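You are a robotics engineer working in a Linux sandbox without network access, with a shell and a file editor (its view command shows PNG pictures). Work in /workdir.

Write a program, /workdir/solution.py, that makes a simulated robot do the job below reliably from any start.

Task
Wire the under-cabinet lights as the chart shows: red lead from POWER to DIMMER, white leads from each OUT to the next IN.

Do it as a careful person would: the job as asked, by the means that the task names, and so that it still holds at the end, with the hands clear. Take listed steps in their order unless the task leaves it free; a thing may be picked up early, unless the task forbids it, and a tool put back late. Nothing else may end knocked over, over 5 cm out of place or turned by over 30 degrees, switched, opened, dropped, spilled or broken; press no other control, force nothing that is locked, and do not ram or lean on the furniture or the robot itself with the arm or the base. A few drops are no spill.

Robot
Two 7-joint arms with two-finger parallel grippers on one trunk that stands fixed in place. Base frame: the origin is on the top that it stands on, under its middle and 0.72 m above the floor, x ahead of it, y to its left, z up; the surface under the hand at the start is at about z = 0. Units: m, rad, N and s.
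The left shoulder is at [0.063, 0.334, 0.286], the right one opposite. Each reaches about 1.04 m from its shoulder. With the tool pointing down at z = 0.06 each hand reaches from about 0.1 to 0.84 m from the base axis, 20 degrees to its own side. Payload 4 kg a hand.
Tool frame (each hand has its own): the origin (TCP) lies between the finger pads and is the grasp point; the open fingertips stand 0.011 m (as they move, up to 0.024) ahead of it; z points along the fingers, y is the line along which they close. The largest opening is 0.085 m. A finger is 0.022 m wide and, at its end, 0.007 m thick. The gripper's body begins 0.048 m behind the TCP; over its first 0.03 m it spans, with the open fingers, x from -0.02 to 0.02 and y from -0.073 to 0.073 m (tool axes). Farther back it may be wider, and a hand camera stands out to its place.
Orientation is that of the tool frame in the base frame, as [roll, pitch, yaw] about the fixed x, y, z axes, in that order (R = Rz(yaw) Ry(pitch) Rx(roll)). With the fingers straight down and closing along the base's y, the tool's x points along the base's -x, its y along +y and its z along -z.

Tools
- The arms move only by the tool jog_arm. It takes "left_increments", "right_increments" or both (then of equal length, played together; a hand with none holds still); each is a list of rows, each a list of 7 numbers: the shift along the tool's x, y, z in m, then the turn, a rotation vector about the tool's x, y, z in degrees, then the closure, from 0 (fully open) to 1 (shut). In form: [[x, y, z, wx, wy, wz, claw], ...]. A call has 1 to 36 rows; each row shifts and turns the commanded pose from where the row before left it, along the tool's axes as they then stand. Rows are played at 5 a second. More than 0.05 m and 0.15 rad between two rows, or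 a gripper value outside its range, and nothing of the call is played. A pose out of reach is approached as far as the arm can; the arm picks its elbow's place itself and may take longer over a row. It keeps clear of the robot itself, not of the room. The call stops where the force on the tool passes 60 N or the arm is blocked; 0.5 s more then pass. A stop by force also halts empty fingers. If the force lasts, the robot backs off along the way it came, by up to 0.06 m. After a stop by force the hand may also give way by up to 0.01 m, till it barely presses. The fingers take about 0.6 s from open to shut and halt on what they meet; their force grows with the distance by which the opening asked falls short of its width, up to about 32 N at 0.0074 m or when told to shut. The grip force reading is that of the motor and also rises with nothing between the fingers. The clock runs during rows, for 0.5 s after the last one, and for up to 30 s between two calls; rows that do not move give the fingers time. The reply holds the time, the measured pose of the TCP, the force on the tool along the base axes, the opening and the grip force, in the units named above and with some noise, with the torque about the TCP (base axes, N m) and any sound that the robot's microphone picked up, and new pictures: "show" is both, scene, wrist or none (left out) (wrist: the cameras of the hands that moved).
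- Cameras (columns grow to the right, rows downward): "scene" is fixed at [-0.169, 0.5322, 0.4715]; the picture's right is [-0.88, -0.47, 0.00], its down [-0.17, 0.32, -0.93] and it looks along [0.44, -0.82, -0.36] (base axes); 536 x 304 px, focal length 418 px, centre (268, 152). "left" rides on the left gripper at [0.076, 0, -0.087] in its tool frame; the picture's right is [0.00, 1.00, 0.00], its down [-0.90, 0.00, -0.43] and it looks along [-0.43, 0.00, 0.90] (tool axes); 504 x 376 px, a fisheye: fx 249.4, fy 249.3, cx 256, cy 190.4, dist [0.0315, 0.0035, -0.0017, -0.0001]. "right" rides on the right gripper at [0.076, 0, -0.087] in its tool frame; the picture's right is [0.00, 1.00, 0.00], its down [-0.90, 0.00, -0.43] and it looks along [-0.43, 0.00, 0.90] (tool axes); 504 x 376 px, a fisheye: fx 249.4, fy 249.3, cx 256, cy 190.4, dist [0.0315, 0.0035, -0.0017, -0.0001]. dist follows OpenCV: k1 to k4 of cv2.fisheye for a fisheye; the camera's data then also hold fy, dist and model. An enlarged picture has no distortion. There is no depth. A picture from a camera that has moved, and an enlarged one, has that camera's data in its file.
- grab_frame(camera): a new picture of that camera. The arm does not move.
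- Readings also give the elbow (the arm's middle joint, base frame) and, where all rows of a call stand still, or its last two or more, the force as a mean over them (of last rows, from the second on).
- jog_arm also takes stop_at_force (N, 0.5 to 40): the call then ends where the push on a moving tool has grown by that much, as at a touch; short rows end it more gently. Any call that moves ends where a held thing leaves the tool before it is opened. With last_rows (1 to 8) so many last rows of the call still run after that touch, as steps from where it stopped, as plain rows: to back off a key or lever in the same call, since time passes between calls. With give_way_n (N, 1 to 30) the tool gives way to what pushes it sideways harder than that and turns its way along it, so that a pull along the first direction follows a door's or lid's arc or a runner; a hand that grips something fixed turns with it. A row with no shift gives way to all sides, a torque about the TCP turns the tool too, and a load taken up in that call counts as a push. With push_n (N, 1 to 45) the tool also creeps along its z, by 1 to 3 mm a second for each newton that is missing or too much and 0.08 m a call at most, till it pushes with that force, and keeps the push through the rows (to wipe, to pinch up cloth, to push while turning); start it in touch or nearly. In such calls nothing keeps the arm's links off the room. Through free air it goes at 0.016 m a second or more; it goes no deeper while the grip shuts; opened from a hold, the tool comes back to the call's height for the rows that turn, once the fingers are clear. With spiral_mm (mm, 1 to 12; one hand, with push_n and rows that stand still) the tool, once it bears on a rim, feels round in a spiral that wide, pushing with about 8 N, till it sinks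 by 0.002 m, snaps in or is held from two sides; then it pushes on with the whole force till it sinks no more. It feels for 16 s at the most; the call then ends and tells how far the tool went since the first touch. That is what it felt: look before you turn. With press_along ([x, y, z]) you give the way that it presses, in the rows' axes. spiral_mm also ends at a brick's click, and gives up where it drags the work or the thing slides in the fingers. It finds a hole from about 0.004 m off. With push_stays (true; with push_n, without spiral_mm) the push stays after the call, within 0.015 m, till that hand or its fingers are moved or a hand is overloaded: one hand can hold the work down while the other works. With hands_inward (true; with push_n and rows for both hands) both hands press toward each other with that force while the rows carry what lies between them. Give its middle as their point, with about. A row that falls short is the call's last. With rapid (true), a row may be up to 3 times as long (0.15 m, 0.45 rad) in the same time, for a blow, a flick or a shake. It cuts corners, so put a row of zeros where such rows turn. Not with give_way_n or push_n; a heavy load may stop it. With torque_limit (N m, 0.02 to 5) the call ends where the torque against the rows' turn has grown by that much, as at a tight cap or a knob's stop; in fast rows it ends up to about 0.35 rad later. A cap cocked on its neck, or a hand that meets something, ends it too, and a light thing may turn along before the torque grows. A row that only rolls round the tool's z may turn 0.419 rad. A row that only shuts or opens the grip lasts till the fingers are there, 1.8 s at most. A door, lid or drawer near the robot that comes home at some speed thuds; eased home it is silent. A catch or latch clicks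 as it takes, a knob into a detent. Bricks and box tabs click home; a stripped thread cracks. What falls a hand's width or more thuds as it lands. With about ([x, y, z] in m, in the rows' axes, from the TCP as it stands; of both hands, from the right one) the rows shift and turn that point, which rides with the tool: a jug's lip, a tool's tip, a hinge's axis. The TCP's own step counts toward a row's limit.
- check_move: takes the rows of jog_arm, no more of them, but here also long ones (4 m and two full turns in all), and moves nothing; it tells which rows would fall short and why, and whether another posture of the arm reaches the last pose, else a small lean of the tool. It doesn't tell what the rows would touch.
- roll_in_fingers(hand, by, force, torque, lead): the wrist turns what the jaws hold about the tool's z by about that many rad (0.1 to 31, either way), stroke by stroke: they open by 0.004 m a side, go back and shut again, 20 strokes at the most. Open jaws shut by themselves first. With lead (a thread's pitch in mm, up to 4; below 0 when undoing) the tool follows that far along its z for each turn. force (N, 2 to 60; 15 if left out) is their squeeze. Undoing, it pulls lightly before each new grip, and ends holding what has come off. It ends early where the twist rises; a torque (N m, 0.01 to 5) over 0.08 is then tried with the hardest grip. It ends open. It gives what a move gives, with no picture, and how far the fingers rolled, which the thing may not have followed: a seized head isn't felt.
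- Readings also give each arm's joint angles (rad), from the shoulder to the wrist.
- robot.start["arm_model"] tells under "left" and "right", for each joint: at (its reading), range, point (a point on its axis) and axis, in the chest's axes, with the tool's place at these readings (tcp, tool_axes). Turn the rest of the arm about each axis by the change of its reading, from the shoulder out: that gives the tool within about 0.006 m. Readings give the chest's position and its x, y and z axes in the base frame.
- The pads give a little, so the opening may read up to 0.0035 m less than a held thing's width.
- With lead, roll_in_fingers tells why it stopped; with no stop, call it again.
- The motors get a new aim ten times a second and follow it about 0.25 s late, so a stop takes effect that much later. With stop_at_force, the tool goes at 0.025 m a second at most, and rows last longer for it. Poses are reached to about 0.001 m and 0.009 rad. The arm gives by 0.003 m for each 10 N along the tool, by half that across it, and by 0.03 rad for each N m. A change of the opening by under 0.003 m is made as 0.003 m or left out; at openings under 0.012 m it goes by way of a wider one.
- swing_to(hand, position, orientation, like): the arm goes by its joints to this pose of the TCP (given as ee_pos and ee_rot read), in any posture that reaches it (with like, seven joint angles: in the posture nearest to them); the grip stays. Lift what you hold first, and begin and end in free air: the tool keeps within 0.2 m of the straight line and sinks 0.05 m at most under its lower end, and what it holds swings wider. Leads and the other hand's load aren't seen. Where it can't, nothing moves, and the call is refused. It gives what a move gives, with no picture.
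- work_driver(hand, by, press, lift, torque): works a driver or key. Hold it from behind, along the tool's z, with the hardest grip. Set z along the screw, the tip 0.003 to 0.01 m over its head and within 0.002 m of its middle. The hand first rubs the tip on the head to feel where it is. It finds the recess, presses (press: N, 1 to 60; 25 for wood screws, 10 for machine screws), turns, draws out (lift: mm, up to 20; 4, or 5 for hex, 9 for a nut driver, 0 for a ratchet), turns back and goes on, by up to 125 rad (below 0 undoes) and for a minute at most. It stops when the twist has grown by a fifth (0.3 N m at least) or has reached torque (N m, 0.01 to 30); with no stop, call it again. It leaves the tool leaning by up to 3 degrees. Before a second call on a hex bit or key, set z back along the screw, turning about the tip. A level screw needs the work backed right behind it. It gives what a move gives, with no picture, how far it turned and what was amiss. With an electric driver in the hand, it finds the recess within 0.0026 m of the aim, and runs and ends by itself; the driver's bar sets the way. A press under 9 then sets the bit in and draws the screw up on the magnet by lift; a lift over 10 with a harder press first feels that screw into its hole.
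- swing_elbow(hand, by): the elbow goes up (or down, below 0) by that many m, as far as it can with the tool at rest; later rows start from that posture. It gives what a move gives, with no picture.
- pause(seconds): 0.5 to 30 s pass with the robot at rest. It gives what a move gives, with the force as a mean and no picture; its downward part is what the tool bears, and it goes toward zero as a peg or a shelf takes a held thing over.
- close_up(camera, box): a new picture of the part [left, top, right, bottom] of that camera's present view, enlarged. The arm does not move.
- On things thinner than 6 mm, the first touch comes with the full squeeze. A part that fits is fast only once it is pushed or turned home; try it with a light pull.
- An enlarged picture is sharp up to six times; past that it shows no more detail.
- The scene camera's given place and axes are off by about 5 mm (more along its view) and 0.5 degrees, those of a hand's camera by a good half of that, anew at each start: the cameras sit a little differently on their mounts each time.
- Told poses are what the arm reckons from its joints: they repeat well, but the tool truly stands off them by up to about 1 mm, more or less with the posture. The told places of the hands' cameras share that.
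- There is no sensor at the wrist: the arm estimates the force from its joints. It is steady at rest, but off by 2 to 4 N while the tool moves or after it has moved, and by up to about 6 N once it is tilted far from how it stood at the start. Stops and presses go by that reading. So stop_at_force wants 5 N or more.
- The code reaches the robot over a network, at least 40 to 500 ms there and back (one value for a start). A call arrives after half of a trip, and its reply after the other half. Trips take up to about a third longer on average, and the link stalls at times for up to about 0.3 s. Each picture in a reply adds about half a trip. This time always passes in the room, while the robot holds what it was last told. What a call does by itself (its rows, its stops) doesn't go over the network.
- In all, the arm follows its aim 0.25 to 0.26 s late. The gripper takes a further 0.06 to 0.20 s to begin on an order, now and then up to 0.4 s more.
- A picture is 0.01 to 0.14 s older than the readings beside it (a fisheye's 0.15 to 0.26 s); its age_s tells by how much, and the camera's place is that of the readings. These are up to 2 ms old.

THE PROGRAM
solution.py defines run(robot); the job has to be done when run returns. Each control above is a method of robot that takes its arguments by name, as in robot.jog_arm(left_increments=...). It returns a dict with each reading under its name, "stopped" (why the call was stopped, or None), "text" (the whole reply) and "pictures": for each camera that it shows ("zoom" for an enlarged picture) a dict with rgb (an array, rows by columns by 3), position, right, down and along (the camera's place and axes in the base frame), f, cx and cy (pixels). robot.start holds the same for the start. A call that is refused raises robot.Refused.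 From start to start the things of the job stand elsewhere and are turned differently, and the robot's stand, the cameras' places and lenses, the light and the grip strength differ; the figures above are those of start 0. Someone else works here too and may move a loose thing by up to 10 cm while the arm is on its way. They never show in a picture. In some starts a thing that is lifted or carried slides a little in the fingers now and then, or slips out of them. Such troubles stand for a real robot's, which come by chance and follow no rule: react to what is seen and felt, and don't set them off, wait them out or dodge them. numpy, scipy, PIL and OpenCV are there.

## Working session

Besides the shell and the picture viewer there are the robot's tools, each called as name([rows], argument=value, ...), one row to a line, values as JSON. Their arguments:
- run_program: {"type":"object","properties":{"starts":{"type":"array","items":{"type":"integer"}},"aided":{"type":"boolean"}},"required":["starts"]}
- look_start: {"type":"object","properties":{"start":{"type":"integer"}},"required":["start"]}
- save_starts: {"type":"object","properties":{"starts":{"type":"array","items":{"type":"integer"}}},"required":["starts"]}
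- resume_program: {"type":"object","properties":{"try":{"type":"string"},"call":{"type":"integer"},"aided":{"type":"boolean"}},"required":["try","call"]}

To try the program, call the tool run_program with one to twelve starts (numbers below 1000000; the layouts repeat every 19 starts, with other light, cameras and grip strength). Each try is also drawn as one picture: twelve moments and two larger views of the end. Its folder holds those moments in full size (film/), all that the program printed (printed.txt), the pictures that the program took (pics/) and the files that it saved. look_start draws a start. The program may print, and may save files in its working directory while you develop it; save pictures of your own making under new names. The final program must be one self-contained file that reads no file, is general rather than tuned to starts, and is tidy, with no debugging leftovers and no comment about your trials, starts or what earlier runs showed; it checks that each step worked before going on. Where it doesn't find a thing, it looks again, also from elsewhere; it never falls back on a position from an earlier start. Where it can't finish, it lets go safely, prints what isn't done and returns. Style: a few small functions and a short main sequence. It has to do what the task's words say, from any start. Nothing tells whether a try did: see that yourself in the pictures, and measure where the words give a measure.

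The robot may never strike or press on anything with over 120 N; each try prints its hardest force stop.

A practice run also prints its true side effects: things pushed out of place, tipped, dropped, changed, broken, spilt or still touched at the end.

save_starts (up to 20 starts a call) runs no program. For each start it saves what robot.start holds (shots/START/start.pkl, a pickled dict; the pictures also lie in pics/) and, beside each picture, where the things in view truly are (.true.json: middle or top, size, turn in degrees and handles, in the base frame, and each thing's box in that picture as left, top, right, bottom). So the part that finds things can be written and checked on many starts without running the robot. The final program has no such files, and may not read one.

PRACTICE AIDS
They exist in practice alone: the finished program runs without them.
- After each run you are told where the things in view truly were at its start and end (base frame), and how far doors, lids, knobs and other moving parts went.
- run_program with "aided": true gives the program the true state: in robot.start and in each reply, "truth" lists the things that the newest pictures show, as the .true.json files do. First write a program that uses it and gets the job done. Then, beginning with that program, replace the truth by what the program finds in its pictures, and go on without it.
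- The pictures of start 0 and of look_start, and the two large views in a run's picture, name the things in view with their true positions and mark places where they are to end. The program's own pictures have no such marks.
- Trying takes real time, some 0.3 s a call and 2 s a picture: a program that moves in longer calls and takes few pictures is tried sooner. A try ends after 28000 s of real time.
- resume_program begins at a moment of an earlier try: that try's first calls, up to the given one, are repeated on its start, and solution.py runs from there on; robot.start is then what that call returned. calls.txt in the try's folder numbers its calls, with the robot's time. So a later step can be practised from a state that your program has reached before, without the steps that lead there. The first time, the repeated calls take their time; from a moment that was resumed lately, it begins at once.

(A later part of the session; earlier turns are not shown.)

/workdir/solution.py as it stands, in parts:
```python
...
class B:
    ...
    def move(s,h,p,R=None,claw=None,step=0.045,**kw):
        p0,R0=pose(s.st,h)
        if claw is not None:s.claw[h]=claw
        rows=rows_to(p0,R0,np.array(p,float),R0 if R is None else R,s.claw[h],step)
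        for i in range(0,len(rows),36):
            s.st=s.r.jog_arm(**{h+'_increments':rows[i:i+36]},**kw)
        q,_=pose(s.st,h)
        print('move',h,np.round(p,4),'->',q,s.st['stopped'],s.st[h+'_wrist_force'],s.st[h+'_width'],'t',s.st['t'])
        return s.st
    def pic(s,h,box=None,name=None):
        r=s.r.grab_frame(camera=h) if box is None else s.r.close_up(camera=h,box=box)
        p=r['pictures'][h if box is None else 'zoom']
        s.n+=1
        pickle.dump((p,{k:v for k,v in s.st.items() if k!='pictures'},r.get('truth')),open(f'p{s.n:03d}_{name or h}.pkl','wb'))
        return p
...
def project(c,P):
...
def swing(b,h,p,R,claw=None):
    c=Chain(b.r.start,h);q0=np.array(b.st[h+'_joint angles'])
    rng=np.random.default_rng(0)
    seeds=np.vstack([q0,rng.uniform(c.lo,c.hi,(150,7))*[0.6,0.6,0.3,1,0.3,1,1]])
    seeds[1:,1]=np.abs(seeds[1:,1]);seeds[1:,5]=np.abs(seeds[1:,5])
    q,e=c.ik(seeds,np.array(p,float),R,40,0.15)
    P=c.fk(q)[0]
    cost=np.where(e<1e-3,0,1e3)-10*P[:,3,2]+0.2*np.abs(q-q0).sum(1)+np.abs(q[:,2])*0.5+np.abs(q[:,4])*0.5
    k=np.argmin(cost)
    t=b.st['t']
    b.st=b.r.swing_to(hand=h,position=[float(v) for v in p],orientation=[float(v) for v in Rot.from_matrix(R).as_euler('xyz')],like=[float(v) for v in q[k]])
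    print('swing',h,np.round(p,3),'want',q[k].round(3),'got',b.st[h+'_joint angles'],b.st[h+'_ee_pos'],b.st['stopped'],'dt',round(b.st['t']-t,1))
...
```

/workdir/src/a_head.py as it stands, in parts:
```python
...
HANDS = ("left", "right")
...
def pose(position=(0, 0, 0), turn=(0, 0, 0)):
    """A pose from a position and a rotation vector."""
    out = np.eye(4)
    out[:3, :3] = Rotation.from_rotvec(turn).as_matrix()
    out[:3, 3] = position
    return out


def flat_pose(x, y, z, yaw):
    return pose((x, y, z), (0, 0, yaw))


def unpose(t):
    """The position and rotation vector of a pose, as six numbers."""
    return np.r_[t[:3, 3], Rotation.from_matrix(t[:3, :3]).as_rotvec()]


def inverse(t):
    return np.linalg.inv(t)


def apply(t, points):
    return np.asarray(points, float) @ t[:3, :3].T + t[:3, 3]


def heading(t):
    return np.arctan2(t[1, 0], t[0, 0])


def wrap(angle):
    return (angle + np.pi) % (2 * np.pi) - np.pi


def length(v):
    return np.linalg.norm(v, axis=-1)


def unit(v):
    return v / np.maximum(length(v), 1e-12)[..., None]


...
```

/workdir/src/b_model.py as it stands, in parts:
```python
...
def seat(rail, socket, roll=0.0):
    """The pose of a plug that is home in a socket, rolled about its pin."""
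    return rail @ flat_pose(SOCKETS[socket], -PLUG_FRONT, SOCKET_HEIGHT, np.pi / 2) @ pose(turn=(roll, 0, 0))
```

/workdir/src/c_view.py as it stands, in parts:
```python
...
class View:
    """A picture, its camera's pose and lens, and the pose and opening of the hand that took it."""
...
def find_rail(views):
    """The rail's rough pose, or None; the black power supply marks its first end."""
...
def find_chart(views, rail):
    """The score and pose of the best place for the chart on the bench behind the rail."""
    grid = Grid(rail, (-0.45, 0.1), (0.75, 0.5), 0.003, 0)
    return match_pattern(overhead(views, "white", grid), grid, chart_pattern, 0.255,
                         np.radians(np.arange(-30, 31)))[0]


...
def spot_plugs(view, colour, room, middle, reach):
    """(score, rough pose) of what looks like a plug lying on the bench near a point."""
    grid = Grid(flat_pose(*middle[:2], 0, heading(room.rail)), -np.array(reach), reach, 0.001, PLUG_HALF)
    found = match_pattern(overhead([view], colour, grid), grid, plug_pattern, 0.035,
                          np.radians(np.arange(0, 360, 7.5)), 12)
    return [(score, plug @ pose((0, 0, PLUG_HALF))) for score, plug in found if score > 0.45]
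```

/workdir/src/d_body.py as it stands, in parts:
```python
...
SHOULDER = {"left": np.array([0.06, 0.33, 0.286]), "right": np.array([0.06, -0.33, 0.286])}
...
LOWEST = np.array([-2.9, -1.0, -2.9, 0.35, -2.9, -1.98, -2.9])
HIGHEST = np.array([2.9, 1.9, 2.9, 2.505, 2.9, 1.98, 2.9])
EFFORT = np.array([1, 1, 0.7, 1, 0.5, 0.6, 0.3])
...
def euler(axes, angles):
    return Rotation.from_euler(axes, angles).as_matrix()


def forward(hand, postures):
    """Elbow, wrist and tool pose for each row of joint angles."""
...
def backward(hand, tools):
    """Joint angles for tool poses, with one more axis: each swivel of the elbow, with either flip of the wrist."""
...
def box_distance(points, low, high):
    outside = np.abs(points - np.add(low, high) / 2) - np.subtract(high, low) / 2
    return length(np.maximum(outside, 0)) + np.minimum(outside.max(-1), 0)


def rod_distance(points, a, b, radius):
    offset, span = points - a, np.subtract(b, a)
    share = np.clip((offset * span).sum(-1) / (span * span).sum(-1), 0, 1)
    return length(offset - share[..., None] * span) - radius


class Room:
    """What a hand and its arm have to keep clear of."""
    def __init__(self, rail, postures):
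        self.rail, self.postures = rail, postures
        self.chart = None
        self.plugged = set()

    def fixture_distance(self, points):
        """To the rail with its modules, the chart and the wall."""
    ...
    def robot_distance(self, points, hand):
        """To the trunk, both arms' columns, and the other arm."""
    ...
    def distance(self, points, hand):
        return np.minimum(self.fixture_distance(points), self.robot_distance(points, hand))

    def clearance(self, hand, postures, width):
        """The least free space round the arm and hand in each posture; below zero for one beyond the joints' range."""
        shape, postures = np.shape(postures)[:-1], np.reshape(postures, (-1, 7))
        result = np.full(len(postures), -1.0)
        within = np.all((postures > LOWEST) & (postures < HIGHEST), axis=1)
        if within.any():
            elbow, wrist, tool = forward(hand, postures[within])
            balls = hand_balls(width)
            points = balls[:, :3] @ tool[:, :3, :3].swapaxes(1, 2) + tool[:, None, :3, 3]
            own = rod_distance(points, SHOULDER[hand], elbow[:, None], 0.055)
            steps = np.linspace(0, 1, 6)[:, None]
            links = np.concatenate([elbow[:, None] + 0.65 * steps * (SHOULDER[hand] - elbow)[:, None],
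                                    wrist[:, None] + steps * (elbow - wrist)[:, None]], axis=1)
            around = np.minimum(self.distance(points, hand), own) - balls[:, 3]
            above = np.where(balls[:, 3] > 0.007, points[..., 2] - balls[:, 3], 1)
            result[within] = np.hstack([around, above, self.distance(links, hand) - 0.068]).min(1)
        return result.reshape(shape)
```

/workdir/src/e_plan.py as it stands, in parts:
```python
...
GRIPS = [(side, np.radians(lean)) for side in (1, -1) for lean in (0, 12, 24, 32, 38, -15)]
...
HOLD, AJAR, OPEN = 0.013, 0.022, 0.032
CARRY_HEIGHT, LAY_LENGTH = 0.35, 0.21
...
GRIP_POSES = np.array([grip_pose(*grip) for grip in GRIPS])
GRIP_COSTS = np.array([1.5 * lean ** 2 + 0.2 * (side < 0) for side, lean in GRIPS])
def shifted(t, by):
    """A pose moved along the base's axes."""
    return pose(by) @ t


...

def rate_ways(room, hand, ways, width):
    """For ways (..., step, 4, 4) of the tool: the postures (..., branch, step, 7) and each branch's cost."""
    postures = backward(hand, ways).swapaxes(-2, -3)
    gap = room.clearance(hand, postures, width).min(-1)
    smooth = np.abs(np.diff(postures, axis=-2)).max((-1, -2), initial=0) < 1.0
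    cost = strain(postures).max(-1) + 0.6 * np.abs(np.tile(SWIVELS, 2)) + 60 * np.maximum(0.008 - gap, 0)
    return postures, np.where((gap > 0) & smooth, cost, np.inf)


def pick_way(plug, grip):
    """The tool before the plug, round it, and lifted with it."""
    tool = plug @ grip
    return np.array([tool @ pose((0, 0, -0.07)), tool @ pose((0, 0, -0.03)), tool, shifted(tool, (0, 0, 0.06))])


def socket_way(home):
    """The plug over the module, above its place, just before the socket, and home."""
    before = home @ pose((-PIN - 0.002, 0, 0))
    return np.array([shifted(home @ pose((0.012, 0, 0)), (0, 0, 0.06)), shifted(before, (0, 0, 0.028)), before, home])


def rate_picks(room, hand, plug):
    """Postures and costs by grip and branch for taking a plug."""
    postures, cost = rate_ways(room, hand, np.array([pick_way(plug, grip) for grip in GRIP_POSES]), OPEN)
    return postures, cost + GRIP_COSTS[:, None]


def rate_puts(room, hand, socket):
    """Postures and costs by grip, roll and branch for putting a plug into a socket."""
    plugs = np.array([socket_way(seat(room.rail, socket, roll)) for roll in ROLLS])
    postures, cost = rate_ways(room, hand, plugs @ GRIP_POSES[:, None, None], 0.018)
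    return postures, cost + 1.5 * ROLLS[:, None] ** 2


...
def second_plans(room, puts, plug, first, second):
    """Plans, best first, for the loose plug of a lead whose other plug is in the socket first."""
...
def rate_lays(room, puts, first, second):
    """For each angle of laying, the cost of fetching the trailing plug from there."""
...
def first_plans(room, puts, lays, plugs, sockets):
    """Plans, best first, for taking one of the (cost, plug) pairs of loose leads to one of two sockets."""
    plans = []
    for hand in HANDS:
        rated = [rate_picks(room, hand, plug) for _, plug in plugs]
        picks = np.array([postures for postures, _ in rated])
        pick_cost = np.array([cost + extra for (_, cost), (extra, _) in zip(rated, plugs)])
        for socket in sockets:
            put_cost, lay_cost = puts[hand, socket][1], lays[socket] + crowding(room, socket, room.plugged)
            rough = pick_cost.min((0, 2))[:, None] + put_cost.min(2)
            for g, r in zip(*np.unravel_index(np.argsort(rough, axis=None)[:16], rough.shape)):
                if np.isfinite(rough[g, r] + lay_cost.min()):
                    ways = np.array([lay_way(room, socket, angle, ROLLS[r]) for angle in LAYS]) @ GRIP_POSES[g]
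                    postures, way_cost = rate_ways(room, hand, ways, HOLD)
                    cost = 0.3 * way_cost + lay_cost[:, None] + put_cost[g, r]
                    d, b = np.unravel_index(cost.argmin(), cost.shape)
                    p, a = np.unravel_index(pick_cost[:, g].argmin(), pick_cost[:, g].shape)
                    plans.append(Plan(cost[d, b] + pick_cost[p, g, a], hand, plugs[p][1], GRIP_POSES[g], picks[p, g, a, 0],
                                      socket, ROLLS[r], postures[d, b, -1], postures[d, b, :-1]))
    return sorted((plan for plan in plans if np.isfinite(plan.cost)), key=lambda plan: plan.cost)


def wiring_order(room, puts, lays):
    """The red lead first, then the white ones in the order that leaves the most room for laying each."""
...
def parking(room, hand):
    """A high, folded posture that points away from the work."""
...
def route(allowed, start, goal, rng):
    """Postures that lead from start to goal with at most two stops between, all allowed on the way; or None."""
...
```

```bash
cd /workdir && python - <<'E'
s=open('src/a_head.py').read()
s=s.replace('    return np.linalg.norm(v, axis=-1)','    return np.sqrt(np.einsum("...i,...i", v, v))')
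open('src/a_head.py','w').write(s)
s=open('src/d_body.py').read()
s=s.replace('''    def clearance(self, hand, postures, width):
        """The least free space round the arm and hand in each posture; below zero for one beyond the joints' range."""''','''    def clearance(self, hand, postures, width, floor):
        """The least free space round arm and hand in each posture, all but the fingers kept above the height floor."""''')
s=s.replace("points[..., 2] - balls[:, 3], 1)","points[..., 2] - balls[:, 3] - floor, 1)")
s=s.replace('''    share = np.clip((offset * span).sum(-1) / (span * span).sum(-1), 0, 1)''','''    share = np.clip(np.einsum("...i,...i", offset, span) / length(span) ** 2, 0, 1)''')
s=s.replace('''    return length(np.maximum(outside, 0)) + np.minimum(outside.max(-1), 0)''','''    return length(np.maximum(outside, 0))''')
s=s.replace('''        self.plugged = set()
''','''        self.plugged = set()
        self.working = None
''')
open('src/d_body.py','w').write(s)
s=open('src/e_plan.py').read()
s=s.replace('def rate_ways(room, hand, ways, width):','def rate_ways(room, hand, ways, width, floor):').replace('room.clearance(hand, postures, width).min(-1)','room.clearance(hand, postures, width, floor).min(-1)')
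s=s.replace('for grip in GRIP_POSES]), OPEN)','for grip in GRIP_POSES]), OPEN, 0.012)').replace('GRIP_POSES[:, None, None], 0.018)','GRIP_POSES[:, None, None], 0.018, 0.03)').replace('rate_ways(room, hand, ways, HOLD)','rate_ways(room, hand, ways, HOLD, 0.04)')
s=s.replace('return postures, cost + GRIP_COSTS[:, None]','return postures, cost + GRIP_COSTS[:, None] + 0.4 * (hand != room.working)')
open('src/e_plan.py','w').write(s)
E
cat > src/f_robot.py <<'E'


# ---------------------------------------------------------------- the robot


class Setback(Exception):
    """A step did not work; the job goes on from a new look."""


class Worker:
    """The robot, its latest readings, and what it has learnt of its cameras and the room."""

    def __init__(self, robot):
        self.robot, self.state = robot, robot.start
        self.opening = {hand: 0.085 for hand in HANDS}
        self.lens = {hand: View(robot.start["pictures"][hand], self.tool(hand), 0.085, np.eye(4)) for hand in HANDS}
        self.mount = {hand: np.eye(4) for hand in HANDS}
        self.sightings, self.heard = [], ""
        self.rng = np.random.default_rng(0)
        self.room = None

    def call(self, name, **arguments):
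        try:
            reply = getattr(self.robot, name)(**arguments)
        except self.robot.Refused as refusal:
            raise Setback(f"{name} was refused: {refusal}") from None
        self.state = {**self.state, **reply}
        self.heard += "".join(line for line in reply["text"].splitlines() if line.startswith("heard"))
        return reply

    def tool(self, hand):
        out = pose(self.state[hand + "_ee_pos"])
        out[:3, :3] = euler("xyz", self.state[hand + "_ee_rot"])
        return out

    def joints(self, hand):
        return np.array(self.state[hand + "_joint angles"])

    def width(self, hand):
        return self.state[hand + "_width"]

    def rows(self, hand, rows, **options):
        """Play rows of (shift, turn) at the present opening; returns why they were stopped, or None."""
        claw = float(np.clip(1 - self.opening[hand] / 0.085, 0, 1))
        rows = [[*map(float, row[:3]), *map(float, np.degrees(row[3:])), claw] for row in rows]
        return self.call("jog_arm", **{hand + "_increments": rows}, **options)["stopped"]

    def jog(self, hand, tools, step=0.02, **options):
        """Go straight through tool poses; returns why the move was stopped, or None."""
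        rows, here = [], self.tool(hand)
        for there in tools:
            change = unpose(inverse(here) @ there)
            count = int(max(length(change[:3]) / step, length(change[3:]) / 0.1)) + 1
            stations = [pose(*np.split(change * k / count, 2)) for k in range(count + 1)]
            rows += [unpose(inverse(a) @ b) for a, b in zip(stations, stations[1:])]
            here = there
        for first in range(0, len(rows), 36):
            stopped = self.rows(hand, rows[first:first + 36], **options)
            if stopped:
                return stopped
        return None

    def fingers(self, hand, opening):
        self.opening[hand] = opening
        self.rows(hand, np.zeros((2, 6)))

    def swing(self, hand, posture):
        """Go to a posture straight in the joints, in pieces short enough to keep to that line."""
        start = self.joints(hand)
        count = int(np.max(np.abs(posture - start) * EFFORT) / 0.7) + 1
        for like in np.linspace(start, posture, count + 1)[1:]:
            tool = forward(hand, like)[2][0]
            stopped = self.call("swing_to", hand=hand, position=tool[:3, 3].tolist(), like=like.tolist(),
                                orientation=Rotation.from_matrix(tool[:3, :3]).as_euler("xyz").tolist())["stopped"]
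            if stopped or length(self.tool(hand)[:3, 3] - tool[:3, 3]) > 0.02:
                raise Setback(f"the {hand} arm did not get through: {stopped}")

    def find_route(self, hand, start, goal, width, rule=None):
        """A way through free air on which rule(tool poses) holds; only near its ends may it pass close to things."""
        ends = np.clip([start, goal], LOWEST + 0.001, HIGHEST - 0.001)

        def spare(postures):
            tools = forward(hand, postures)[2]
            tips = tools[:, 2, 3] + 0.025 * tools[:, 2, 2]
            gap = np.minimum(self.room.clearance(hand, postures, width, 0.04), tips - 0.045)
            return gap if rule is None else np.minimum(gap, rule(tools))

        at_ends = spare(ends) - 0.003

        def allowed(postures):
            needed = np.min(at_ends + 0.04 * length((postures[:, None] - ends) * EFFORT), axis=1)
            return spare(postures) > np.minimum(needed, 0.012)

        return route(allowed, *ends, self.rng)

    def move(self, hand, goals, rule=None):
        """Go to the first of these postures to which there is a way, with the other arm parked."""
        if self.room.working not in (None, hand):
            self.park(self.room.working)
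        self.room.working = hand
        for goal in goals:
            stops = self.find_route(hand, self.joints(hand), goal, self.width(hand), rule)
            if stops:
                for posture in stops:
                    self.swing(hand, posture)
                return
        raise Setback(f"no free way for the {hand} arm")

    def park(self, hand):
        self.move(hand, [parking(self.room, hand)])
        self.room.postures[hand], self.room.working = self.joints(hand), None

    def ranked(self, hand, tools, extra=0.0):
        """(cost, posture) of the best few ways to stand at one of these tool poses in free air."""
        postures, cost = rate_ways(self.room, hand, np.asarray(tools)[:, None], self.width(hand), 0.05)
        postures = postures[:, :, 0]
        cost = cost + np.reshape(extra, (-1, 1)) + 0.3 * length((postures - self.joints(hand)) * EFFORT)
        best = zip(*np.unravel_index(np.argsort(cost, axis=None)[:4], cost.shape))
        return [(cost[k], postures[k]) for k in best if np.isfinite(cost[k])]

    def picture(self, hand):
        self.call("pause", seconds=0.5)
        picture = self.call("grab_frame", camera=hand)["pictures"][hand]
        return View(picture, self.tool(hand), self.width(hand), self.mount[hand])

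    def enlarged(self, hand, point, radius, table):
        """An enlarged picture of the ball round a point."""
        lens = self.lens[hand]
        as_at_start = apply(lens.tool @ inverse(self.tool(hand) @ self.mount[hand]), point)
        half = np.clip(radius / length(as_at_start - lens.eye) * lens.focal[0], 42, 180)
        middle = np.clip(lens.project(as_at_start), half, np.subtract(lens.rgb.shape[1::-1], half))
        box = [int(edge) for edge in (*(middle - half), *(middle + half))]
        picture = self.call("close_up", camera=hand, box=box)["pictures"]["zoom"]
        return View(picture, self.tool(hand), self.width(hand), self.mount[hand], table)

    def look(self, point, distance, hands=HANDS, facings=(), weight=1.0):
        """A picture of a point from above; facings are the wanted yaws of its rows against the rail."""
        choices = []
        for hand in hands:
            camera = inverse(self.lens[hand].tool) @ self.lens[hand].camera
            yaws, tilts = (part.ravel() for part in np.meshgrid(np.arange(16) * np.pi / 8, (-0.5, -0.25, 0, 0.25)))
            cameras = np.array([flat_pose(*point, heading(self.room.rail) + yaw) @ pose(turn=(np.pi + tilt, 0, 0))
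                                @ pose((0, 0, -distance), (-0.2, 0, 0)) for yaw, tilt in zip(yaws, tilts)])
            sight = np.linspace(point, cameras[:, :3, 3], 12)[2:]
            extra = np.where(self.room.distance(sight, hand).min(0) > 0.015, 2 * tilts ** 2, 3)
            extra += weight * np.min([np.abs(wrap(yaws - facing)) for facing in facings], axis=0) if facings else 0
            choices += [(cost + 1.5 * (self.room.working not in (None, hand)), hand, posture)
                        for cost, posture in self.ranked(hand, cameras @ inverse(camera), extra)]
        if not choices:
            raise Setback("no hand can get a look there")
        choices.sort(key=lambda choice: choice[0])
        hand = choices[0][1]
        self.move(hand, [posture for _, who, posture in choices if who == hand])
        return self.picture(hand)

    def calibrate(self, hand):
        """Fit the rail's pose and the seat of the cameras to pictures of the modules from three sides."""
        if any(who == hand for who, *_ in self.sightings):
            return
        spots = apply(self.room.rail, [(u, 0.04, 0.038) for u in (0.1, 0.2, 0.3)])
        spot = spots[np.argmin(np.abs(length(spots - SHOULDER[hand]) - 0.5))]
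        facings = [0, np.pi / 2, np.pi, -np.pi / 2]
        for _ in range(3):
            view = self.look(spot, 0.26, [hand], facings, 3.0)
            facings.remove(min(facings, key=lambda f: abs(wrap(heading(view.camera) - heading(self.room.rail) - f))))
            found, information, matched = fit_outline(view, view.edges["white"], MODULE_PARTS, self.room.rail,
                                                      (0.02, 0.02, 0.01, 0.03, 0.03, 0.03),
                                                      (0.012, 0.006, 0.003, 0.002), 0.005)
            if matched > 0.6:
                self.sightings.append((hand, view.tool, inverse(view.shift) @ found, information))
                self.room.rail, self.mount = adjust(self.room.rail, self.sightings)


def adjust(rail, sightings):
    """The rail's pose and the cameras' mounts that best explain all sightings of the rail."""
    def unpack(x):
        return rail @ flat_pose(*x[:4]), {hand: pose(*x[4 + 6 * k:10 + 6 * k].reshape(2, 3)) for k, hand in enumerate(HANDS)}

    def misses(x):
        place, mounts = unpack(x)
        out = [[place[2, 3] / 0.0005], x[4:] / np.tile(np.repeat([0.003, 0.005], 3), 2)]
        for hand, tool, seen, information in sightings:
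            spread = np.linalg.inv(information + np.eye(6)) + np.diag(np.repeat([0.0005, 0.0015], 3) ** 2)
            miss = unpose(inverse(place) @ tool @ mounts[hand] @ inverse(tool) @ seen)
            out.append(np.linalg.solve(np.linalg.cholesky(spread), miss))
        return np.concatenate(out)

    return unpack(least_squares(misses, np.zeros(16), loss="soft_l1", f_scale=2, x_scale=0.003).x)
E
cat > src/g_job.py <<'E'


# ---------------------------------------------------------------- finding things


def survey(worker):
    """Find the rail from above the start, park both arms, and find the chart."""
    for hand in HANDS:
        tool = worker.tool(hand)
        worker.jog(hand, [shifted(tool, (0, 0, max(0.38 - tool[2, 3], 0)))], 0.03)
    views, starts = [], {hand: worker.joints(hand) for hand in HANDS}
    for k, (nod, turn) in enumerate(((0, 0), (0.4, 0), (0.2, 0.8), (0.2, 1.6), (0, 2.4))):
        for hand in HANDS:
            if k:
                posture = starts[hand] + (0, 0, 0, 0, 0, nod, -np.sign(starts[hand][6]) * turn)
                worker.swing(hand, np.clip(posture, LOWEST, HIGHEST))
            views.append(worker.picture(hand))
        rail = find_rail(views) if k else None
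        if rail is not None:
            worker.room = Room(rail, {hand: worker.joints(hand) for hand in HANDS})
            for hand in HANDS:
                worker.park(hand)
            return
    raise Setback("the rail with the lights is not to be seen")


def in_sight(room, view, point):
    """Whether a point is on the open bench, with nothing known between it and the camera."""
    sight = point + np.arange(0, 0.25, 0.008)[:, None] * unit(view.eye - point)
    seated = [rod_distance(sight, *apply(seat(room.rail, socket), [(PLUG_FRONT, 0, 0), (PLUG_TAIL, 0, 0)]), 0.008)
              for socket in room.plugged]
    on_bench = box_distance(apply(inverse(room.rail), point)[:2], *BENCH) == 0
    return on_bench and np.min([room.distance(sight, room.working), *seated]) > 0.003


def loose_plugs(room, view, colour, middle, reach):
    return [(score, plug) for score, plug in spot_plugs(view, colour, room, middle, reach)
            if score > 0.62 and in_sight(room, view, plug[:3, 3])]


def look_behind(worker, colour, attempt):
    """Look at the bench behind the rail: place the chart, and return the loose plugs of a colour."""
    room = worker.room
    middle = apply(room.rail, ((0.135, -0.05, 0.32)[attempt % 3], 0.18, 0))
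    view = worker.look(middle, 0.46 if attempt % 3 == 0 else 0.4, facings=(0, np.pi), weight=2.0)
    score, chart = find_chart([view], room.rail)
    if score > 0.7:
        room.chart = chart
    if room.chart is None:
        raise Setback("the chart is not to be seen")
    return loose_plugs(room, view, colour, apply(room.rail, (0.135, 0.08, 0)), (0.6, 0.38))


def look_for_tail(worker, colour, socket, expected, attempt):
    """The loose plug of the lead that is in a socket."""
    room = worker.room
    anchor = apply(seat(room.rail, socket), (PLUG_TAIL, 0, 0))
    middle = (0.35 * anchor + 0.65 * expected) * (1, 1, 0)
    view = worker.look(middle, 0.3, facings=[attempt * np.pi / 2] if attempt else ())
    plugs = [(score, plug) for score, plug in loose_plugs(room, view, colour, anchor, (0.3, 0.3))
             if length(apply(plug, (PLUG_TAIL, 0, 0)) - anchor) < CABLE + 0.02
             and apply(inverse(room.rail), plug[:3, 3])[1] < 0]
    if not plugs:
        raise Setback(f"the loose end of the lead in {socket} is not to be seen")
    return max(plugs, key=lambda found: found[0])[1]


def measure_plug(worker, hand, colour, expected):
    """The exact pose of the plug that should lie under the hand."""
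    wide = worker.picture(hand)
    spots = [plug for _, plug in spot_plugs(wide, colour, worker.room, expected[:3, 3], (0.07, 0.07))
             if length(plug[:3, 3] - expected[:3, 3]) < 0.02 and abs(heading(inverse(expected) @ plug)) < 0.5]
    if not spots:
        raise Setback("the plug is no longer where it was seen")
    view = worker.enlarged(hand, spots[0][:3, 3], 0.035, wide.table)
    plug, _, matched = fit_outline(view, view.edges[colour], PLUG_PARTS, spots[0], (0.005, 0.005, 0.0003, 0.01, 0.01, 0.2),
                                   (0.004, 0.002, 0.001, 0.001), 0.0012)
    if matched < 0.45:
        raise Setback("what lies there is not a plug lying flat")
    return flat_pose(*plug[:2, 3], PLUG_HALF, heading(plug))


# ---------------------------------------------------------------- handling a plug


def take(worker, plan, colour):
    """Grip the plan's plug and lift it clear of the bench; returns the tool's pose in the plug's frame."""
    hand = plan.hand
    worker.move(hand, [plan.pick])
    if worker.opening[hand] != OPEN:
        worker.fingers(hand, OPEN)
    plug = measure_plug(worker, hand, colour, plan.plug)
    _, near, around, lifted = pick_way(plug, plan.grip)
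    worker.jog(hand, [near, around @ pose((0, 0, -0.016))])
    worker.jog(hand, [around], 0.005, stop_at_force=10)
    worker.fingers(hand, 0)
    grip = inverse(plug) @ worker.tool(hand)
    if not 0.0105 < worker.width(hand) < 0.015:
        raise Setback(f"the fingers closed to {worker.width(hand)} m, which is no plug")
    grip[1, 3] = 0
    worker.enlarged(hand, plug[:3, 3], 0.02, worker.lens[hand].table)
    worker.jog(hand, [lifted])
    return grip


def carry_lead(worker, plan):
    """Lift a whole lead by its plug, carry it hanging, and lay it out before the socket."""
    hand, room = plan.hand, worker.room
    held = inverse(plan.grip)

    def hanging(tools):
        plugs = tools @ held
        lead = (plugs @ (-0.07, 0, 0, 1))[:, None, :3] - np.linspace((0, 0, 0.05), (0, 0, 0.24), 5)
        return np.minimum(plugs[:, 2, 3] - CARRY_HEIGHT + 0.04, room.distance(lead, hand).min(1) - 0.015)

    tops = np.array([pose(apply(plan.plug, (-back, 0, CARRY_HEIGHT))) @ pose(turn=tilt) @ flat_pose(0, 0, 0, heading(plan.plug))
                     for back in (0.03, 0.1) for tilt in itertools.product((-0.6, -0.3, 0, 0.3, 0.6), (-0.6, -0.3, 0, 0.3, 0.6), (0,))]) @ plan.grip
    worker.move(hand, [posture for _, posture in worker.ranked(hand, tops, 30 * np.maximum(-hanging(tops), 0))])
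    worker.move(hand, [plan.lay[0]], hanging)
    for posture in (*plan.lay[1:], plan.put):
        worker.swing(hand, posture)


def tether(room, hand, grip, socket):
    """A rule for a plug whose lead is in a socket: how much of the lead is to spare."""
    anchor = apply(seat(room.rail, socket), (PLUG_TAIL, 0, 0))

    def slack(tools):
        tails = (tools @ inverse(grip) @ (PLUG_TAIL, 0, 0, 1))[:, :3]
        line = np.linspace(anchor, tails, 8)[2:]
        return np.minimum(CABLE - 0.02 - length(tails - anchor), room.robot_distance(line, hand).min(0) + 0.015)

    return slack


def plug_in(worker, plan, grip):
    """Bring the held plug to its socket, feel for the hole and press it home."""
    hand = plan.hand
    worker.call("pause", seconds=0.5)
    worker.enlarged(hand, (worker.tool(hand) @ inverse(grip))[:3, 3], 0.02, worker.lens[hand].table)
    home = seat(worker.room.rail, plan.socket, plan.roll)
    _, above, before, inside = socket_way(home) @ grip
    worker.heard = ""
    worker.jog(hand, [above])
    if worker.jog(hand, [before], 0.005, stop_at_force=10):
        raise Setback("something is in the way before the socket")
    worker.jog(hand, [inside], 0.002, stop_at_force=6)
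    worker.rows(hand, np.zeros((3, 6)), push_n=25, spiral_mm=4, press_along=grip[0, :3].tolist())
    print("  seat", plan.socket, (1000 * unpose(inverse(home) @ worker.tool(hand) @ inverse(grip))).round(1), worker.heard)
    if "snap" not in worker.heard:
        raise Setback("the plug did not snap in")
    worker.room.plugged.add(plan.socket)


def let_go(worker, hand):
    """Open the fingers a little and draw them back."""
    worker.fingers(hand, AJAR)
    worker.jog(hand, [worker.tool(hand) @ pose((0, 0, -0.07))])


# ---------------------------------------------------------------- the job


def wire(worker, puts, lays, colour, sockets, attempt):
    room = worker.room
    if not room.plugged & set(sockets):
        plugs = [(1 - score, plug) for score, plug in look_behind(worker, colour, attempt)]
        plans = first_plans(room, puts, lays, plugs, sockets) if plugs else []
        if not plans:
            raise Setback(f"no {colour} plug is to be seen that a hand can take there")
        plan = plans[0]
        worker.calibrate(plan.hand)
        grip = take(worker, plan, colour)
        carry_lead(worker, plan)
        worker.landing = (forward(plan.hand, plan.lay[0])[2][0] @ inverse(grip))[:3, 3] - 0.04 * room.rail[:3, 1]
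        plug_in(worker, plan, grip)
        let_go(worker, plan.hand)
    first, second = sorted(sockets, key=lambda socket: socket not in room.plugged)
    plug = look_for_tail(worker, colour, first, worker.landing, attempt)
    plans = second_plans(room, puts, plug, first, second)
    if not plans:
        raise Setback("no hand can take the loose end where it lies")
    plan = plans[0]
    worker.calibrate(plan.hand)
    grip = take(worker, plan, colour)
    worker.move(plan.hand, [plan.put], tether(room, plan.hand, grip, first))
    plug_in(worker, plan, grip)
    let_go(worker, plan.hand)


def run(robot):
    worker = Worker(robot)
    survey(worker)
    room = worker.room
    look_behind(worker, "red", 0)
    worker.calibrate(room.working)
    puts = {(hand, socket): rate_puts(room, hand, socket) for hand in HANDS for socket in SOCKETS}
    lays = {a: rate_lays(room, puts, a, b) for _, *pair in WIRING for a, b in (pair, pair[::-1])}
    for colour, *sockets in wiring_order(room, puts, lays):
        for attempt in range(2):
            try:
                wire(worker, puts, lays, colour, sockets, attempt)
                break
            except Setback as setback:
                print("  setback:", setback)
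                let_go(worker, room.working)
    worker.park(room.working)
E
cat > dev/trace.py <<'E'


# ================================================================ development tracing (not part of the final program)
import pickle as _pickle, time as _time, traceback as _traceback
np.set_printoptions(precision=4, suppress=True, linewidth=200)
_log = open("log.txt", "w", buffering=1)
_count = [0]


def _say(*a):
    print(*a, file=_log)


def _short(r):
    return " | ".join(l for l in r["text"].split("\n") if not l.startswith(("left", "right", "chest", "t:")))[:330]


_call = Worker.call


def _traced(self, name, **kw):
    try:
        r = _call(self, name, **kw)
    except Setback as e:
        _count[0] += 1
        _say(_count[0], "REFUSED", name, kw, e)
        raise
    _count[0] += 1
    h = kw.get("hand") or kw.get("camera") or ("left" if "left_increments" in kw else "right" if "right_increments" in kw else None)
    st = self.state
    if name in ("grab_frame", "close_up"):
        p = r["pictures"]["zoom" if name == "close_up" else h]
        room = self.room
        _pickle.dump(dict(p=p, hand=h, st={k: v for k, v in st.items() if k not in ("pictures", "text")}, mount=self.mount[h],
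                          rail=room and room.rail, chart=room and room.chart, plugged=room and set(room.plugged), step=list(_stack)),
                     open(f"v{_count[0]:03d}.pkl", "wb"))
        _say(_count[0], name, h)
    elif name == "swing_to":
        _say(_count[0], f"t{st['t']:.0f} swing", h[0], st[h + "_ee_pos"], np.round(kw["like"], 2).tolist(), "dq", round(float(np.abs(self.joints(h) - kw["like"]).max()), 2), st[h + "_wrist_force"], st[h + "_width"], _short(r))
    elif name == "jog_arm":
        _say(_count[0], f"t{st['t']:.0f} jog", h[0], len(kw[h + "_increments"]), {k: v for k, v in kw.items() if "incr" not in k and k != "press_along"}, st[h + "_ee_pos"], np.round(self.joints(h), 2).tolist(), st[h + "_wrist_force"], st[h + "_width"], _short(r))
    elif name != "pause":
        _say(_count[0], name, _short(r))
    return r


Worker.call = _traced
_stack = []


def _describe(x):
    if isinstance(x, Plan):
        g = int(np.argmin(np.abs(GRIP_POSES - x.grip).sum((1, 2))))
        return f"[{x.cost:.1f} {x.hand} {x.socket} side{GRIPS[g][0]} lean{np.degrees(GRIPS[g][1]):.0f} roll{np.degrees(x.roll):.0f} plug{_describe(x.plug)}]"
    if isinstance(x, np.ndarray) and x.shape == (4, 4):
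        if _worker and _worker[0].room and abs(x[2, 2] - 1) < 0.3:
            y = inverse(_worker[0].room.rail) @ x
            return f"(u{y[0, 3]:.4f} v{y[1, 3]:.4f} z{y[2, 3]:.4f} h{np.degrees(heading(y)):.0f})"
        return str(unpose(x))
    if isinstance(x, (list, tuple)):
        return "[" + " ".join(_describe(y) for y in x[:8]) + "]"
    if isinstance(x, float):
        return f"{x:.2f}"
    return str(x) if isinstance(x, (str, int, bool)) or x is None else "."


_worker = []


def _wrap(name):
    f = globals()[name]

    def g(*a, **k):
        if a and isinstance(a[0], Worker):
            _worker[:] = [a[0]]
        _stack.append(name)
        _say(">>", name, *[_describe(x) for x in a if isinstance(x, (Plan, str, int))])
        t = _time.process_time()
        try:
            out = f(*a, **k)
        except Setback as e:
            _say("!!", name, e)
            raise
        finally:
            _stack.pop()
        _say("<<", name, _describe(out), f"cpu {_time.process_time() - t:.1f}")
        return out
    globals()[name] = g


for _name in TRACED:
    if _name in globals():
        _wrap(_name)
_adjust = adjust


def adjust(rail, sightings):
    place, mounts = _adjust(rail, sightings)
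    _say("   adjust", place[:3, 3], round(np.degrees(heading(place)), 2), [(1000 * unpose(m)).round(1).tolist() for m in mounts.values()],
         "resid", [(1000 * unpose(inverse(place) @ t @ mounts[h] @ inverse(t) @ s)).round(1).tolist() for h, t, s, _ in sightings[-3:]])
    return place, mounts


_fit = fit_outline


def fit_outline(view, image, parts, guess, *a, **k):
    out = _fit(view, image, parts, guess, *a, **k)
    _say("   fit", "modules" if parts is MODULE_PARTS else "plug", round(float(out[2]), 2), (1000 * unpose(inverse(guess) @ out[0])).round(1).tolist())
    return out


_run = run


def run(robot):
    try:
        _run(robot)
    except Exception:
        print(_traceback.format_exc()[-900:])
    w = _worker[0]
    print("END t", w.state["t"], "calls", _count[0], "plugged", w.room and len(w.room.plugged))
E
cat > dev/build.sh <<'E'
#!/bin/bash
# build.sh [final]
cd /workdir
cat src/*.py > solution.py
if [ "$1" != final ]; then cat dev/traced.py dev/trace.py >> solution.py; [ -n "$1" ] && cat "$1" >> solution.py; fi
python -c "compile(open('/workdir/solution.py').read(),'s','exec')" && wc -l solution.py
E
cat > dev/traced.py <<'E'

TRACED = "survey look_behind look_for_tail measure_plug take carry_lead plug_in let_go wiring_order wire".split()
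E
chmod +x dev/build.sh; dev/build.sh
```

```text
1181 solution.py
```

run_program(starts=[12], aided=true)

```text
start 12: the program ran to its end; ended at 12 s after 12 calls; force stops 0; side effects: none; picture: runs/009_start12/film.png
truly, at the start (base frame, m): red lead middle [0.754, 0.005, 0.003]; red plug middle [0.622, 0.017, 0.007], turned 54.0 degrees; red plug middle [0.885, -0.006, 0.007], turned 70.0 degrees; white lead middle [0.29, 0.045, 0.005]; white plug middle [0.163, 0.06, 0.007], turned -26.0 degrees; white plug middle [0.418, 0.019, 0.007], turned 0.0 degrees; white lead middle [0.318, 0.043, 0.003]; white plug middle [0.191, 0.005, 0.007], turned -156.0 degrees; white plug middle [0.448, 0.07, 0.007], turned -156.0 degrees; white lead middle [0.71, 0.112, 0.003]; white plug middle [0.58, 0.134, 0.007], turned 59.0 degrees; white plug middle [0.84, 0.091, 0.007], turned 42.0 degrees; wiring chart middle [0.68, 0.28, 0.133], turned 4.0 degrees
truly, at the end (base frame, m): red lead middle [0.754, 0.005, 0.003]; red plug middle [0.622, 0.017, 0.007], turned 54.0 degrees; red plug middle [0.885, -0.006, 0.007], turned 70.0 degrees; white lead middle [0.29, 0.045, 0.005]; white plug middle [0.163, 0.06, 0.007], turned -26.0 degrees; white plug middle [0.418, 0.019, 0.007], turned 0.0 degrees; white lead middle [0.318, 0.043, 0.003]; white plug middle [0.191, 0.005, 0.007], turned -156.0 degrees; white plug middle [0.448, 0.07, 0.007], turned -156.0 degrees; white lead middle [0.71, 0.112, 0.003]; white plug middle [0.58, 0.134, 0.007], turned 59.0 degrees; white plug middle [0.84, 0.091, 0.007], turned 42.0 degrees
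Traceback (most recent call last):
  File "solution.py", line 1177, in run
    _run(robot)
    ~~~~^^^^^^^
  File "solution.py", line 1043, in run
    survey(worker)
    ~~~~~~^^^^^^^^
  File "solution.py", line 1139, in g
    out = f(*a, **k)
  File "solution.py", line 872, in survey
    worker.park(hand)
    ~~~~~~~~~~~^^^^^^
  File "solution.py", line 772, in park
    self.move(hand, [parking(self.room, hand)])
    ~~~~~~~~~^^^^^^^^^^^^^^^^^^^^^^^^^^^^^^^^^^
  File "solution.py", line 769, in move
    raise Setback(f"no free way for the {hand} arm")
<run_path>.Setback: no free way for the left arm

END t 11.7 calls 12 plugged 0
```

```bash
cd /workdir && wc -l src/* && cat runs/009_start12/log.txt | cut -c1-260; cat > dev/t16.py <<'E'
exec(open('/workdir/dev/ld.py').read())
d=pickle.load(open(sorted(glob.glob('runs/009_start12/v*.pkl'))[-1],'rb'));st=d['st']
rails=pickle.load(open('dev/rails.pkl','rb'))
room=Room(rails[12],{h:np.array(st[h+'_joint angles']) for h in HANDS})
q0=room.postures['left'];q1=parking(room,'left');print(q0,q1)
print(room.clearance('left',np.linspace(q0,q1,30),0.085,0.04))
E
python dev/t16.py
```

```text
   72 src/a_head.py
   25 src/b_model.py
  222 src/c_view.py
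  133 src/d_body.py
  210 src/e_plan.py
  188 src/f_robot.py
  207 src/g_job.py
 1057 total
>> survey
1 t1 jog l 2 {} [0.4085, 0.2111, 0.3798] [-0.25, 0.18, -0.7, 1.47, 0.12, 1.53, 2.69] [0.3, 0.4, -2.6] 0.0852 
2 t2 jog r 2 {} [0.4366, -0.1422, 0.3805] [-0.01, 0.32, -0.69, 1.31, 0.2, 1.58, 2.49] [-0.4, -0.1, 0.0] 0.0852 
4 grab_frame left
6 grab_frame right
7 t7 swing l [0.3087, 0.2644, 0.4035] [-0.24, 0.19, -0.7, 1.47, 0.12, 1.94, 2.69] dq 0.02 [1.0, -0.8, -0.4] 0.0852 
9 grab_frame left
10 t10 swing r [0.3482, -0.2132, 0.4024] [-0.01, 0.32, -0.69, 1.31, 0.2, 1.98, 2.49] dq 0.02 [-1.0, 1.1, -0.8] 0.0852 
12 grab_frame right
!! survey no free way for the left arm
[-0.229  0.208 -0.691  1.445  0.131  1.939  2.683] [2.8  0.1  0.   1.05 0.   1.95 0.  ]
[ 0.0016  0.0016  0.0016  0.0016  0.0015  0.0015  0.0015  0.0015  0.0015  0.0015  0.0015  0.0015  0.0015  0.0015  0.0015  0.0015  0.0015  0.0015  0.0015  0.0015 -0.0109
 -0.0305 -0.0094  0.0014  0.0014  0.0014  0.0014  0.0014  0.0014  0.0014]
```

```bash
cd /workdir && sed -i 's/elbow\[:, None\] + 0.65 \* steps/elbow[:, None] + 0.5 * steps/' src/d_body.py && cat > dev/t16.py <<'E'
exec(open('/workdir/dev/ld.py').read())
import time
rails=pickle.load(open('dev/rails.pkl','rb'))
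for s in range(19):
    st=pickle.load(open(f'shots/{s}/start.pkl','rb'))
    class R: start=st
    w=Worker(R)
    qs={}
    for h in HANDS:
        T=w.tool(h);T[2,3]=0.38;Q=backward(h,T);q=Q[np.argmin(length(Q-w.joints(h)))];q[5]=min(q[5]+0.4,1.98);qs[h]=q
    w.room=room=Room(rails[s],dict(qs));out=[]
    for h in HANDS:
        t=time.time();q1=parking(room,h);r=w.find_route(h,qs[h],q1,0.085);room.postures[h]=q1
        out+=[h,round(q1[0],1),r and len(r),room.clearance(h,np.array([qs[h],q1]),0.085,0.04).round(3),round(time.time()-t,1)]
    print(s,*out)
E
python dev/t16.py
```

```text
0 left -1.5 1 [-1.     0.065] 0.0 right -2.8 1 [0.065 0.065] 0.0
1 left -2.0 1 [-1.     0.065] 0.0 right -2.8 1 [-1.     0.065] 0.0
2 left -1.7 1 [-1.     0.065] 0.0 right -2.8 1 [-1.     0.065] 0.0
3 left -1.9 2 [-1.     0.065] 0.1 right -2.8 1 [-1.     0.065] 0.0
4 left -1.4 2 [0.065 0.064] 0.1 right -1.8 1 [0.065 0.065] 0.0
5 left -1.1 1 [0.065 0.065] 0.0 right 2.8 2 [0.047 0.058] 0.2
6 left -2.3 1 [-1.     0.065] 0.0 right -2.8 1 [-1.     0.065] 0.0
7 left -1.6 2 [0.065 0.065] 0.2 right -1.7 1 [-1.     0.065] 0.0
8 left -1.2 1 [-1.     0.065] 0.0 right 2.8 2 [0.065 0.065] 0.1
9 left -1.5 2 [-1.     0.065] 0.2 right -1.7 1 [-1.     0.065] 0.0
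10 left -1.0 1 [0.065 0.065] 0.0 right 2.8 2 [0.018 0.065] 0.2
11 left -2.2 1 [-1.     0.065] 0.0 right -2.8 1 [-1.     0.065] 0.0
12 left 2.8 2 [0.031 0.065] 0.2 right -1.0 1 [0.065 0.065] 0.0
13 left -1.8 2 [-1.     0.065] 0.1 right -2.8 1 [-1.     0.065] 0.0
14 left 2.8 2 [-1.     0.065] 0.2 right -1.0 1 [-1.     0.065] 0.0
15 left 0.1 1 [0.065 0.065] 0.0 right -1.1 1 [0.065 0.065] 0.0
16 left -1.1 1 [-1.     0.065] 0.0 right 2.8 2 [0.022 0.063] 0.2
17 left -2.8 1 [0.065 0.065] 0.0 right -2.0 1 [-1.     0.065] 0.0
18 left -1.8 1 [-1.     0.065] 0.0 right -2.8 1 [-1.     0.065] 0.0
```

```bash
cd /workdir && dev/build.sh
```

```text
1181 solution.py
```

run_program(starts=[12])

```text
start 12: the program ran to its end; ended at 18 s after 15 calls; force stops 0; side effects: none; picture: runs/010_start12/film.png
truly, at the start (base frame, m): red lead middle [0.754, 0.005, 0.003]; red plug middle [0.622, 0.017, 0.007], turned 54.0 degrees; red plug middle [0.885, -0.006, 0.007], turned 70.0 degrees; white lead middle [0.29, 0.045, 0.005]; white plug middle [0.163, 0.06, 0.007], turned -26.0 degrees; white plug middle [0.418, 0.019, 0.007], turned 0.0 degrees; white lead middle [0.318, 0.043, 0.003]; white plug middle [0.191, 0.005, 0.007], turned -156.0 degrees; white plug middle [0.448, 0.07, 0.007], turned -156.0 degrees; white lead middle [0.71, 0.112, 0.003]; white plug middle [0.58, 0.134, 0.007], turned 59.0 degrees; white plug middle [0.84, 0.091, 0.007], turned 42.0 degrees; wiring chart middle [0.68, 0.28, 0.133], turned 4.0 degrees
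truly, at the end (base frame, m): red lead middle [0.754, 0.005, 0.003]; red plug middle [0.622, 0.017, 0.007], turned 54.0 degrees; red plug middle [0.885, -0.006, 0.007], turned 70.0 degrees; white lead middle [0.29, 0.045, 0.005]; white plug middle [0.163, 0.06, 0.007], turned -26.0 degrees; white plug middle [0.418, 0.019, 0.007], turned 0.0 degrees; white lead middle [0.318, 0.043, 0.003]; white plug middle [0.191, 0.005, 0.007], turned -156.0 degrees; white plug middle [0.448, 0.07, 0.007], turned -156.0 degrees; white lead middle [0.71, 0.112, 0.003]; white plug middle [0.58, 0.134, 0.007], turned 59.0 degrees; white plug middle [0.84, 0.091, 0.007], turned 42.0 degrees
park
    self.move(hand, [parking(self.room, hand)])
    ~~~~~~~~~^^^^^^^^^^^^^^^^^^^^^^^^^^^^^^^^^^
  File "solution.py", line 767, in move
    self.swing(hand, posture)
    ~~~~~~~~~~^^^^^^^^^^^^^^^
  File "solution.py", line 735, in swing
    stopped = self.call("swing_to", hand=hand, position=tool[:3, 3].tolist(), like=like.tolist(),
              ~~~~~~~~~^^^^^^^^^^^^^^^^^^^^^^^^^^^^^^^^^^^^^^^^^^^^^^^^^^^^^^^^^^^^^^^^^^^^^^^^^^
                        orientation=Rotation.from_matrix(tool[:3, :3]).as_euler("xyz").tolist())["stopped"]
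                        ^^^^^^^^^^^^^^^^^^^^^^^^^^^^^^^^^^^^^^^^^^^^^^^^^^^^^^^^^^^^^^^^^^^^^^^^
  File "solution.py", line 1082, in _traced
    r = _call(self, name, **kw)
  File "solution.py", line 688, in call
    raise Setback(f"{name} was refused: {refusal}") from None
<run_path>.Setback: swing_to was refused: it found no way there; nothing moved

END t 17.3 calls 15 plugged 0
```

```bash
cd /workdir && tail -n +10 runs/010_start12/log.txt | cut -c1-420; cat runs/010_start12/calls.txt | tail -4 | cut -c1-400
```

```text
13 t15 swing l [0.2616, 0.1231, 0.4377] [0.38, 0.15, -0.59, 1.33, 0.13, 1.94, 2.15] dq 0.04 [-0.8, -0.1, 1.0] 0.0852 
14 t17 swing l [0.1315, 0.031, 0.481] [0.99, 0.1, -0.5, 1.22, 0.13, 1.95, 1.62] dq 0.03 [1.2, 0.0, -0.5] 0.0852 
15 REFUSED swing_to {'hand': 'left', 'position': [-0.03446845883913226, 0.025913811190394893, 0.5286490759893963], 'like': [1.5977273536703542, 0.045520977703175175, -0.4014934177296639, 1.1025472211840288, 0.12561361234263835, 1.95425, 1.0827370315701164], 'orientation': [-3.0566100365544235, 0.06422585879081999, -3.0289490856907992]} swing_to was refused: it found no way there; nothing moved
!! survey swing_to was refused: it found no way there; nothing moved
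11 11.7 s pause
12 11.8 s grab_frame
13 14.9 s swing_to
14 17.3 s swing_to
```

```bash
cd /workdir && cat > dev/x1.py <<'E'


def run(robot):
    w = Worker(robot)
    w.room = Room(flat_pose(0.407, -0.104, 0, -0.047), {h: w.joints(h) for h in HANDS})
    w.jog("left", [shifted(w.tool("left"), (0, 0, 0.05))])
    w.jog("right", [shifted(w.tool("right"), (0, 0, 0.05))])
    w.swing("left", np.array([0, 0.1, 0, 1.05, 0, 1.95, 1.6]))
    for p, target in (((0.35, -0.45, 0.62), (-0.15, 0, 0.6)), ((0.05, -0.65, 0.6), (-0.15, 0, 0.65))):
        best = None
        z = unit(np.subtract(target, p))
        for roll in np.arange(0, 6.2, 0.4):
            for nod in (0.3,):
                x = unit(np.cross((0, 0, 1), z))
                T = np.eye(4); T[:3, :3] = np.column_stack([x, np.cross(z, x), z]); T[:3, 3] = p
                T = T @ pose(turn=(0, 0, roll)) @ pose(turn=(0, nod, 0))
                Q = backward("right", T)
                c = np.where(w.room.clearance("right", Q, 0.085, 0.04) > 0, length(Q - w.joints("right")), 99)
                if best is None or c.min() < best[0]: best = c.min(), Q[c.argmin()]
        print(best)
        if best[0] < 99:
            w.swing("right", best[1]); w.picture("right")
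    w.swing("right", np.array([-0.3, 0.3, 0, 1.1, 0, 1.98, 0])); w.picture("right")
    w.swing("right", np.array([-0.5, 0.1, 0, 1.5, 0, 1.98, 3.0])); w.picture("right")
    w.swing("right", np.array([0.6, 0.1, 0, 0.8, 0, 1.0, 0])); w.picture("right")
    w.swing("right", np.array([1.2, -0.8, 0, 1.3, 0, 1.3, 0])) if 0 else 0
E
dev/build.sh dev/x1.py
```

```text
1207 solution.py
```

run_program(starts=[12])

```text
start 12: the program ran to its end; ended at 40 s after 15 calls; force stops 0; side effects: none; picture: runs/011_start12/film.png
truly, at the start (base frame, m): red lead middle [0.754, 0.005, 0.003]; red plug middle [0.622, 0.017, 0.007], turned 54.0 degrees; red plug middle [0.885, -0.006, 0.007], turned 70.0 degrees; white lead middle [0.29, 0.045, 0.005]; white plug middle [0.163, 0.06, 0.007], turned -26.0 degrees; white plug middle [0.418, 0.019, 0.007], turned 0.0 degrees; white lead middle [0.318, 0.043, 0.003]; white plug middle [0.191, 0.005, 0.007], turned -156.0 degrees; white plug middle [0.448, 0.07, 0.007], turned -156.0 degrees; white lead middle [0.71, 0.112, 0.003]; white plug middle [0.58, 0.134, 0.007], turned 59.0 degrees; white plug middle [0.84, 0.091, 0.007], turned 42.0 degrees; wiring chart middle [0.68, 0.28, 0.133], turned 4.0 degrees
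truly, at the end (base frame, m): red lead middle [0.754, 0.005, 0.003]; red plug middle [0.622, 0.017, 0.007], turned 54.0 degrees; red plug middle [0.885, -0.006, 0.007], turned 70.0 degrees; white lead middle [0.29, 0.045, 0.005]; white plug middle [0.163, 0.06, 0.007], turned -26.0 degrees; white plug middle [0.418, 0.019, 0.007], turned 0.0 degrees; white lead middle [0.318, 0.043, 0.003]; white plug middle [0.191, 0.005, 0.007], turned -156.0 degrees; white plug middle [0.448, 0.07, 0.007], turned -156.0 degrees; white lead middle [0.71, 0.112, 0.003]; white plug middle [0.58, 0.134, 0.007], turned 59.0 degrees; white plug middle [0.84, 0.091, 0.007], turned 42.0 degrees
(np.float64(99.0), array([-0.4124,  0.8481, -0.    ,  0.5164, -3.0273,  2.9625,  1.6739]))
(np.float64(99.0), array([-1.2927,  0.7418, -0.    ,  0.8866,  1.6199,  2.8208,  0.0502]))
```

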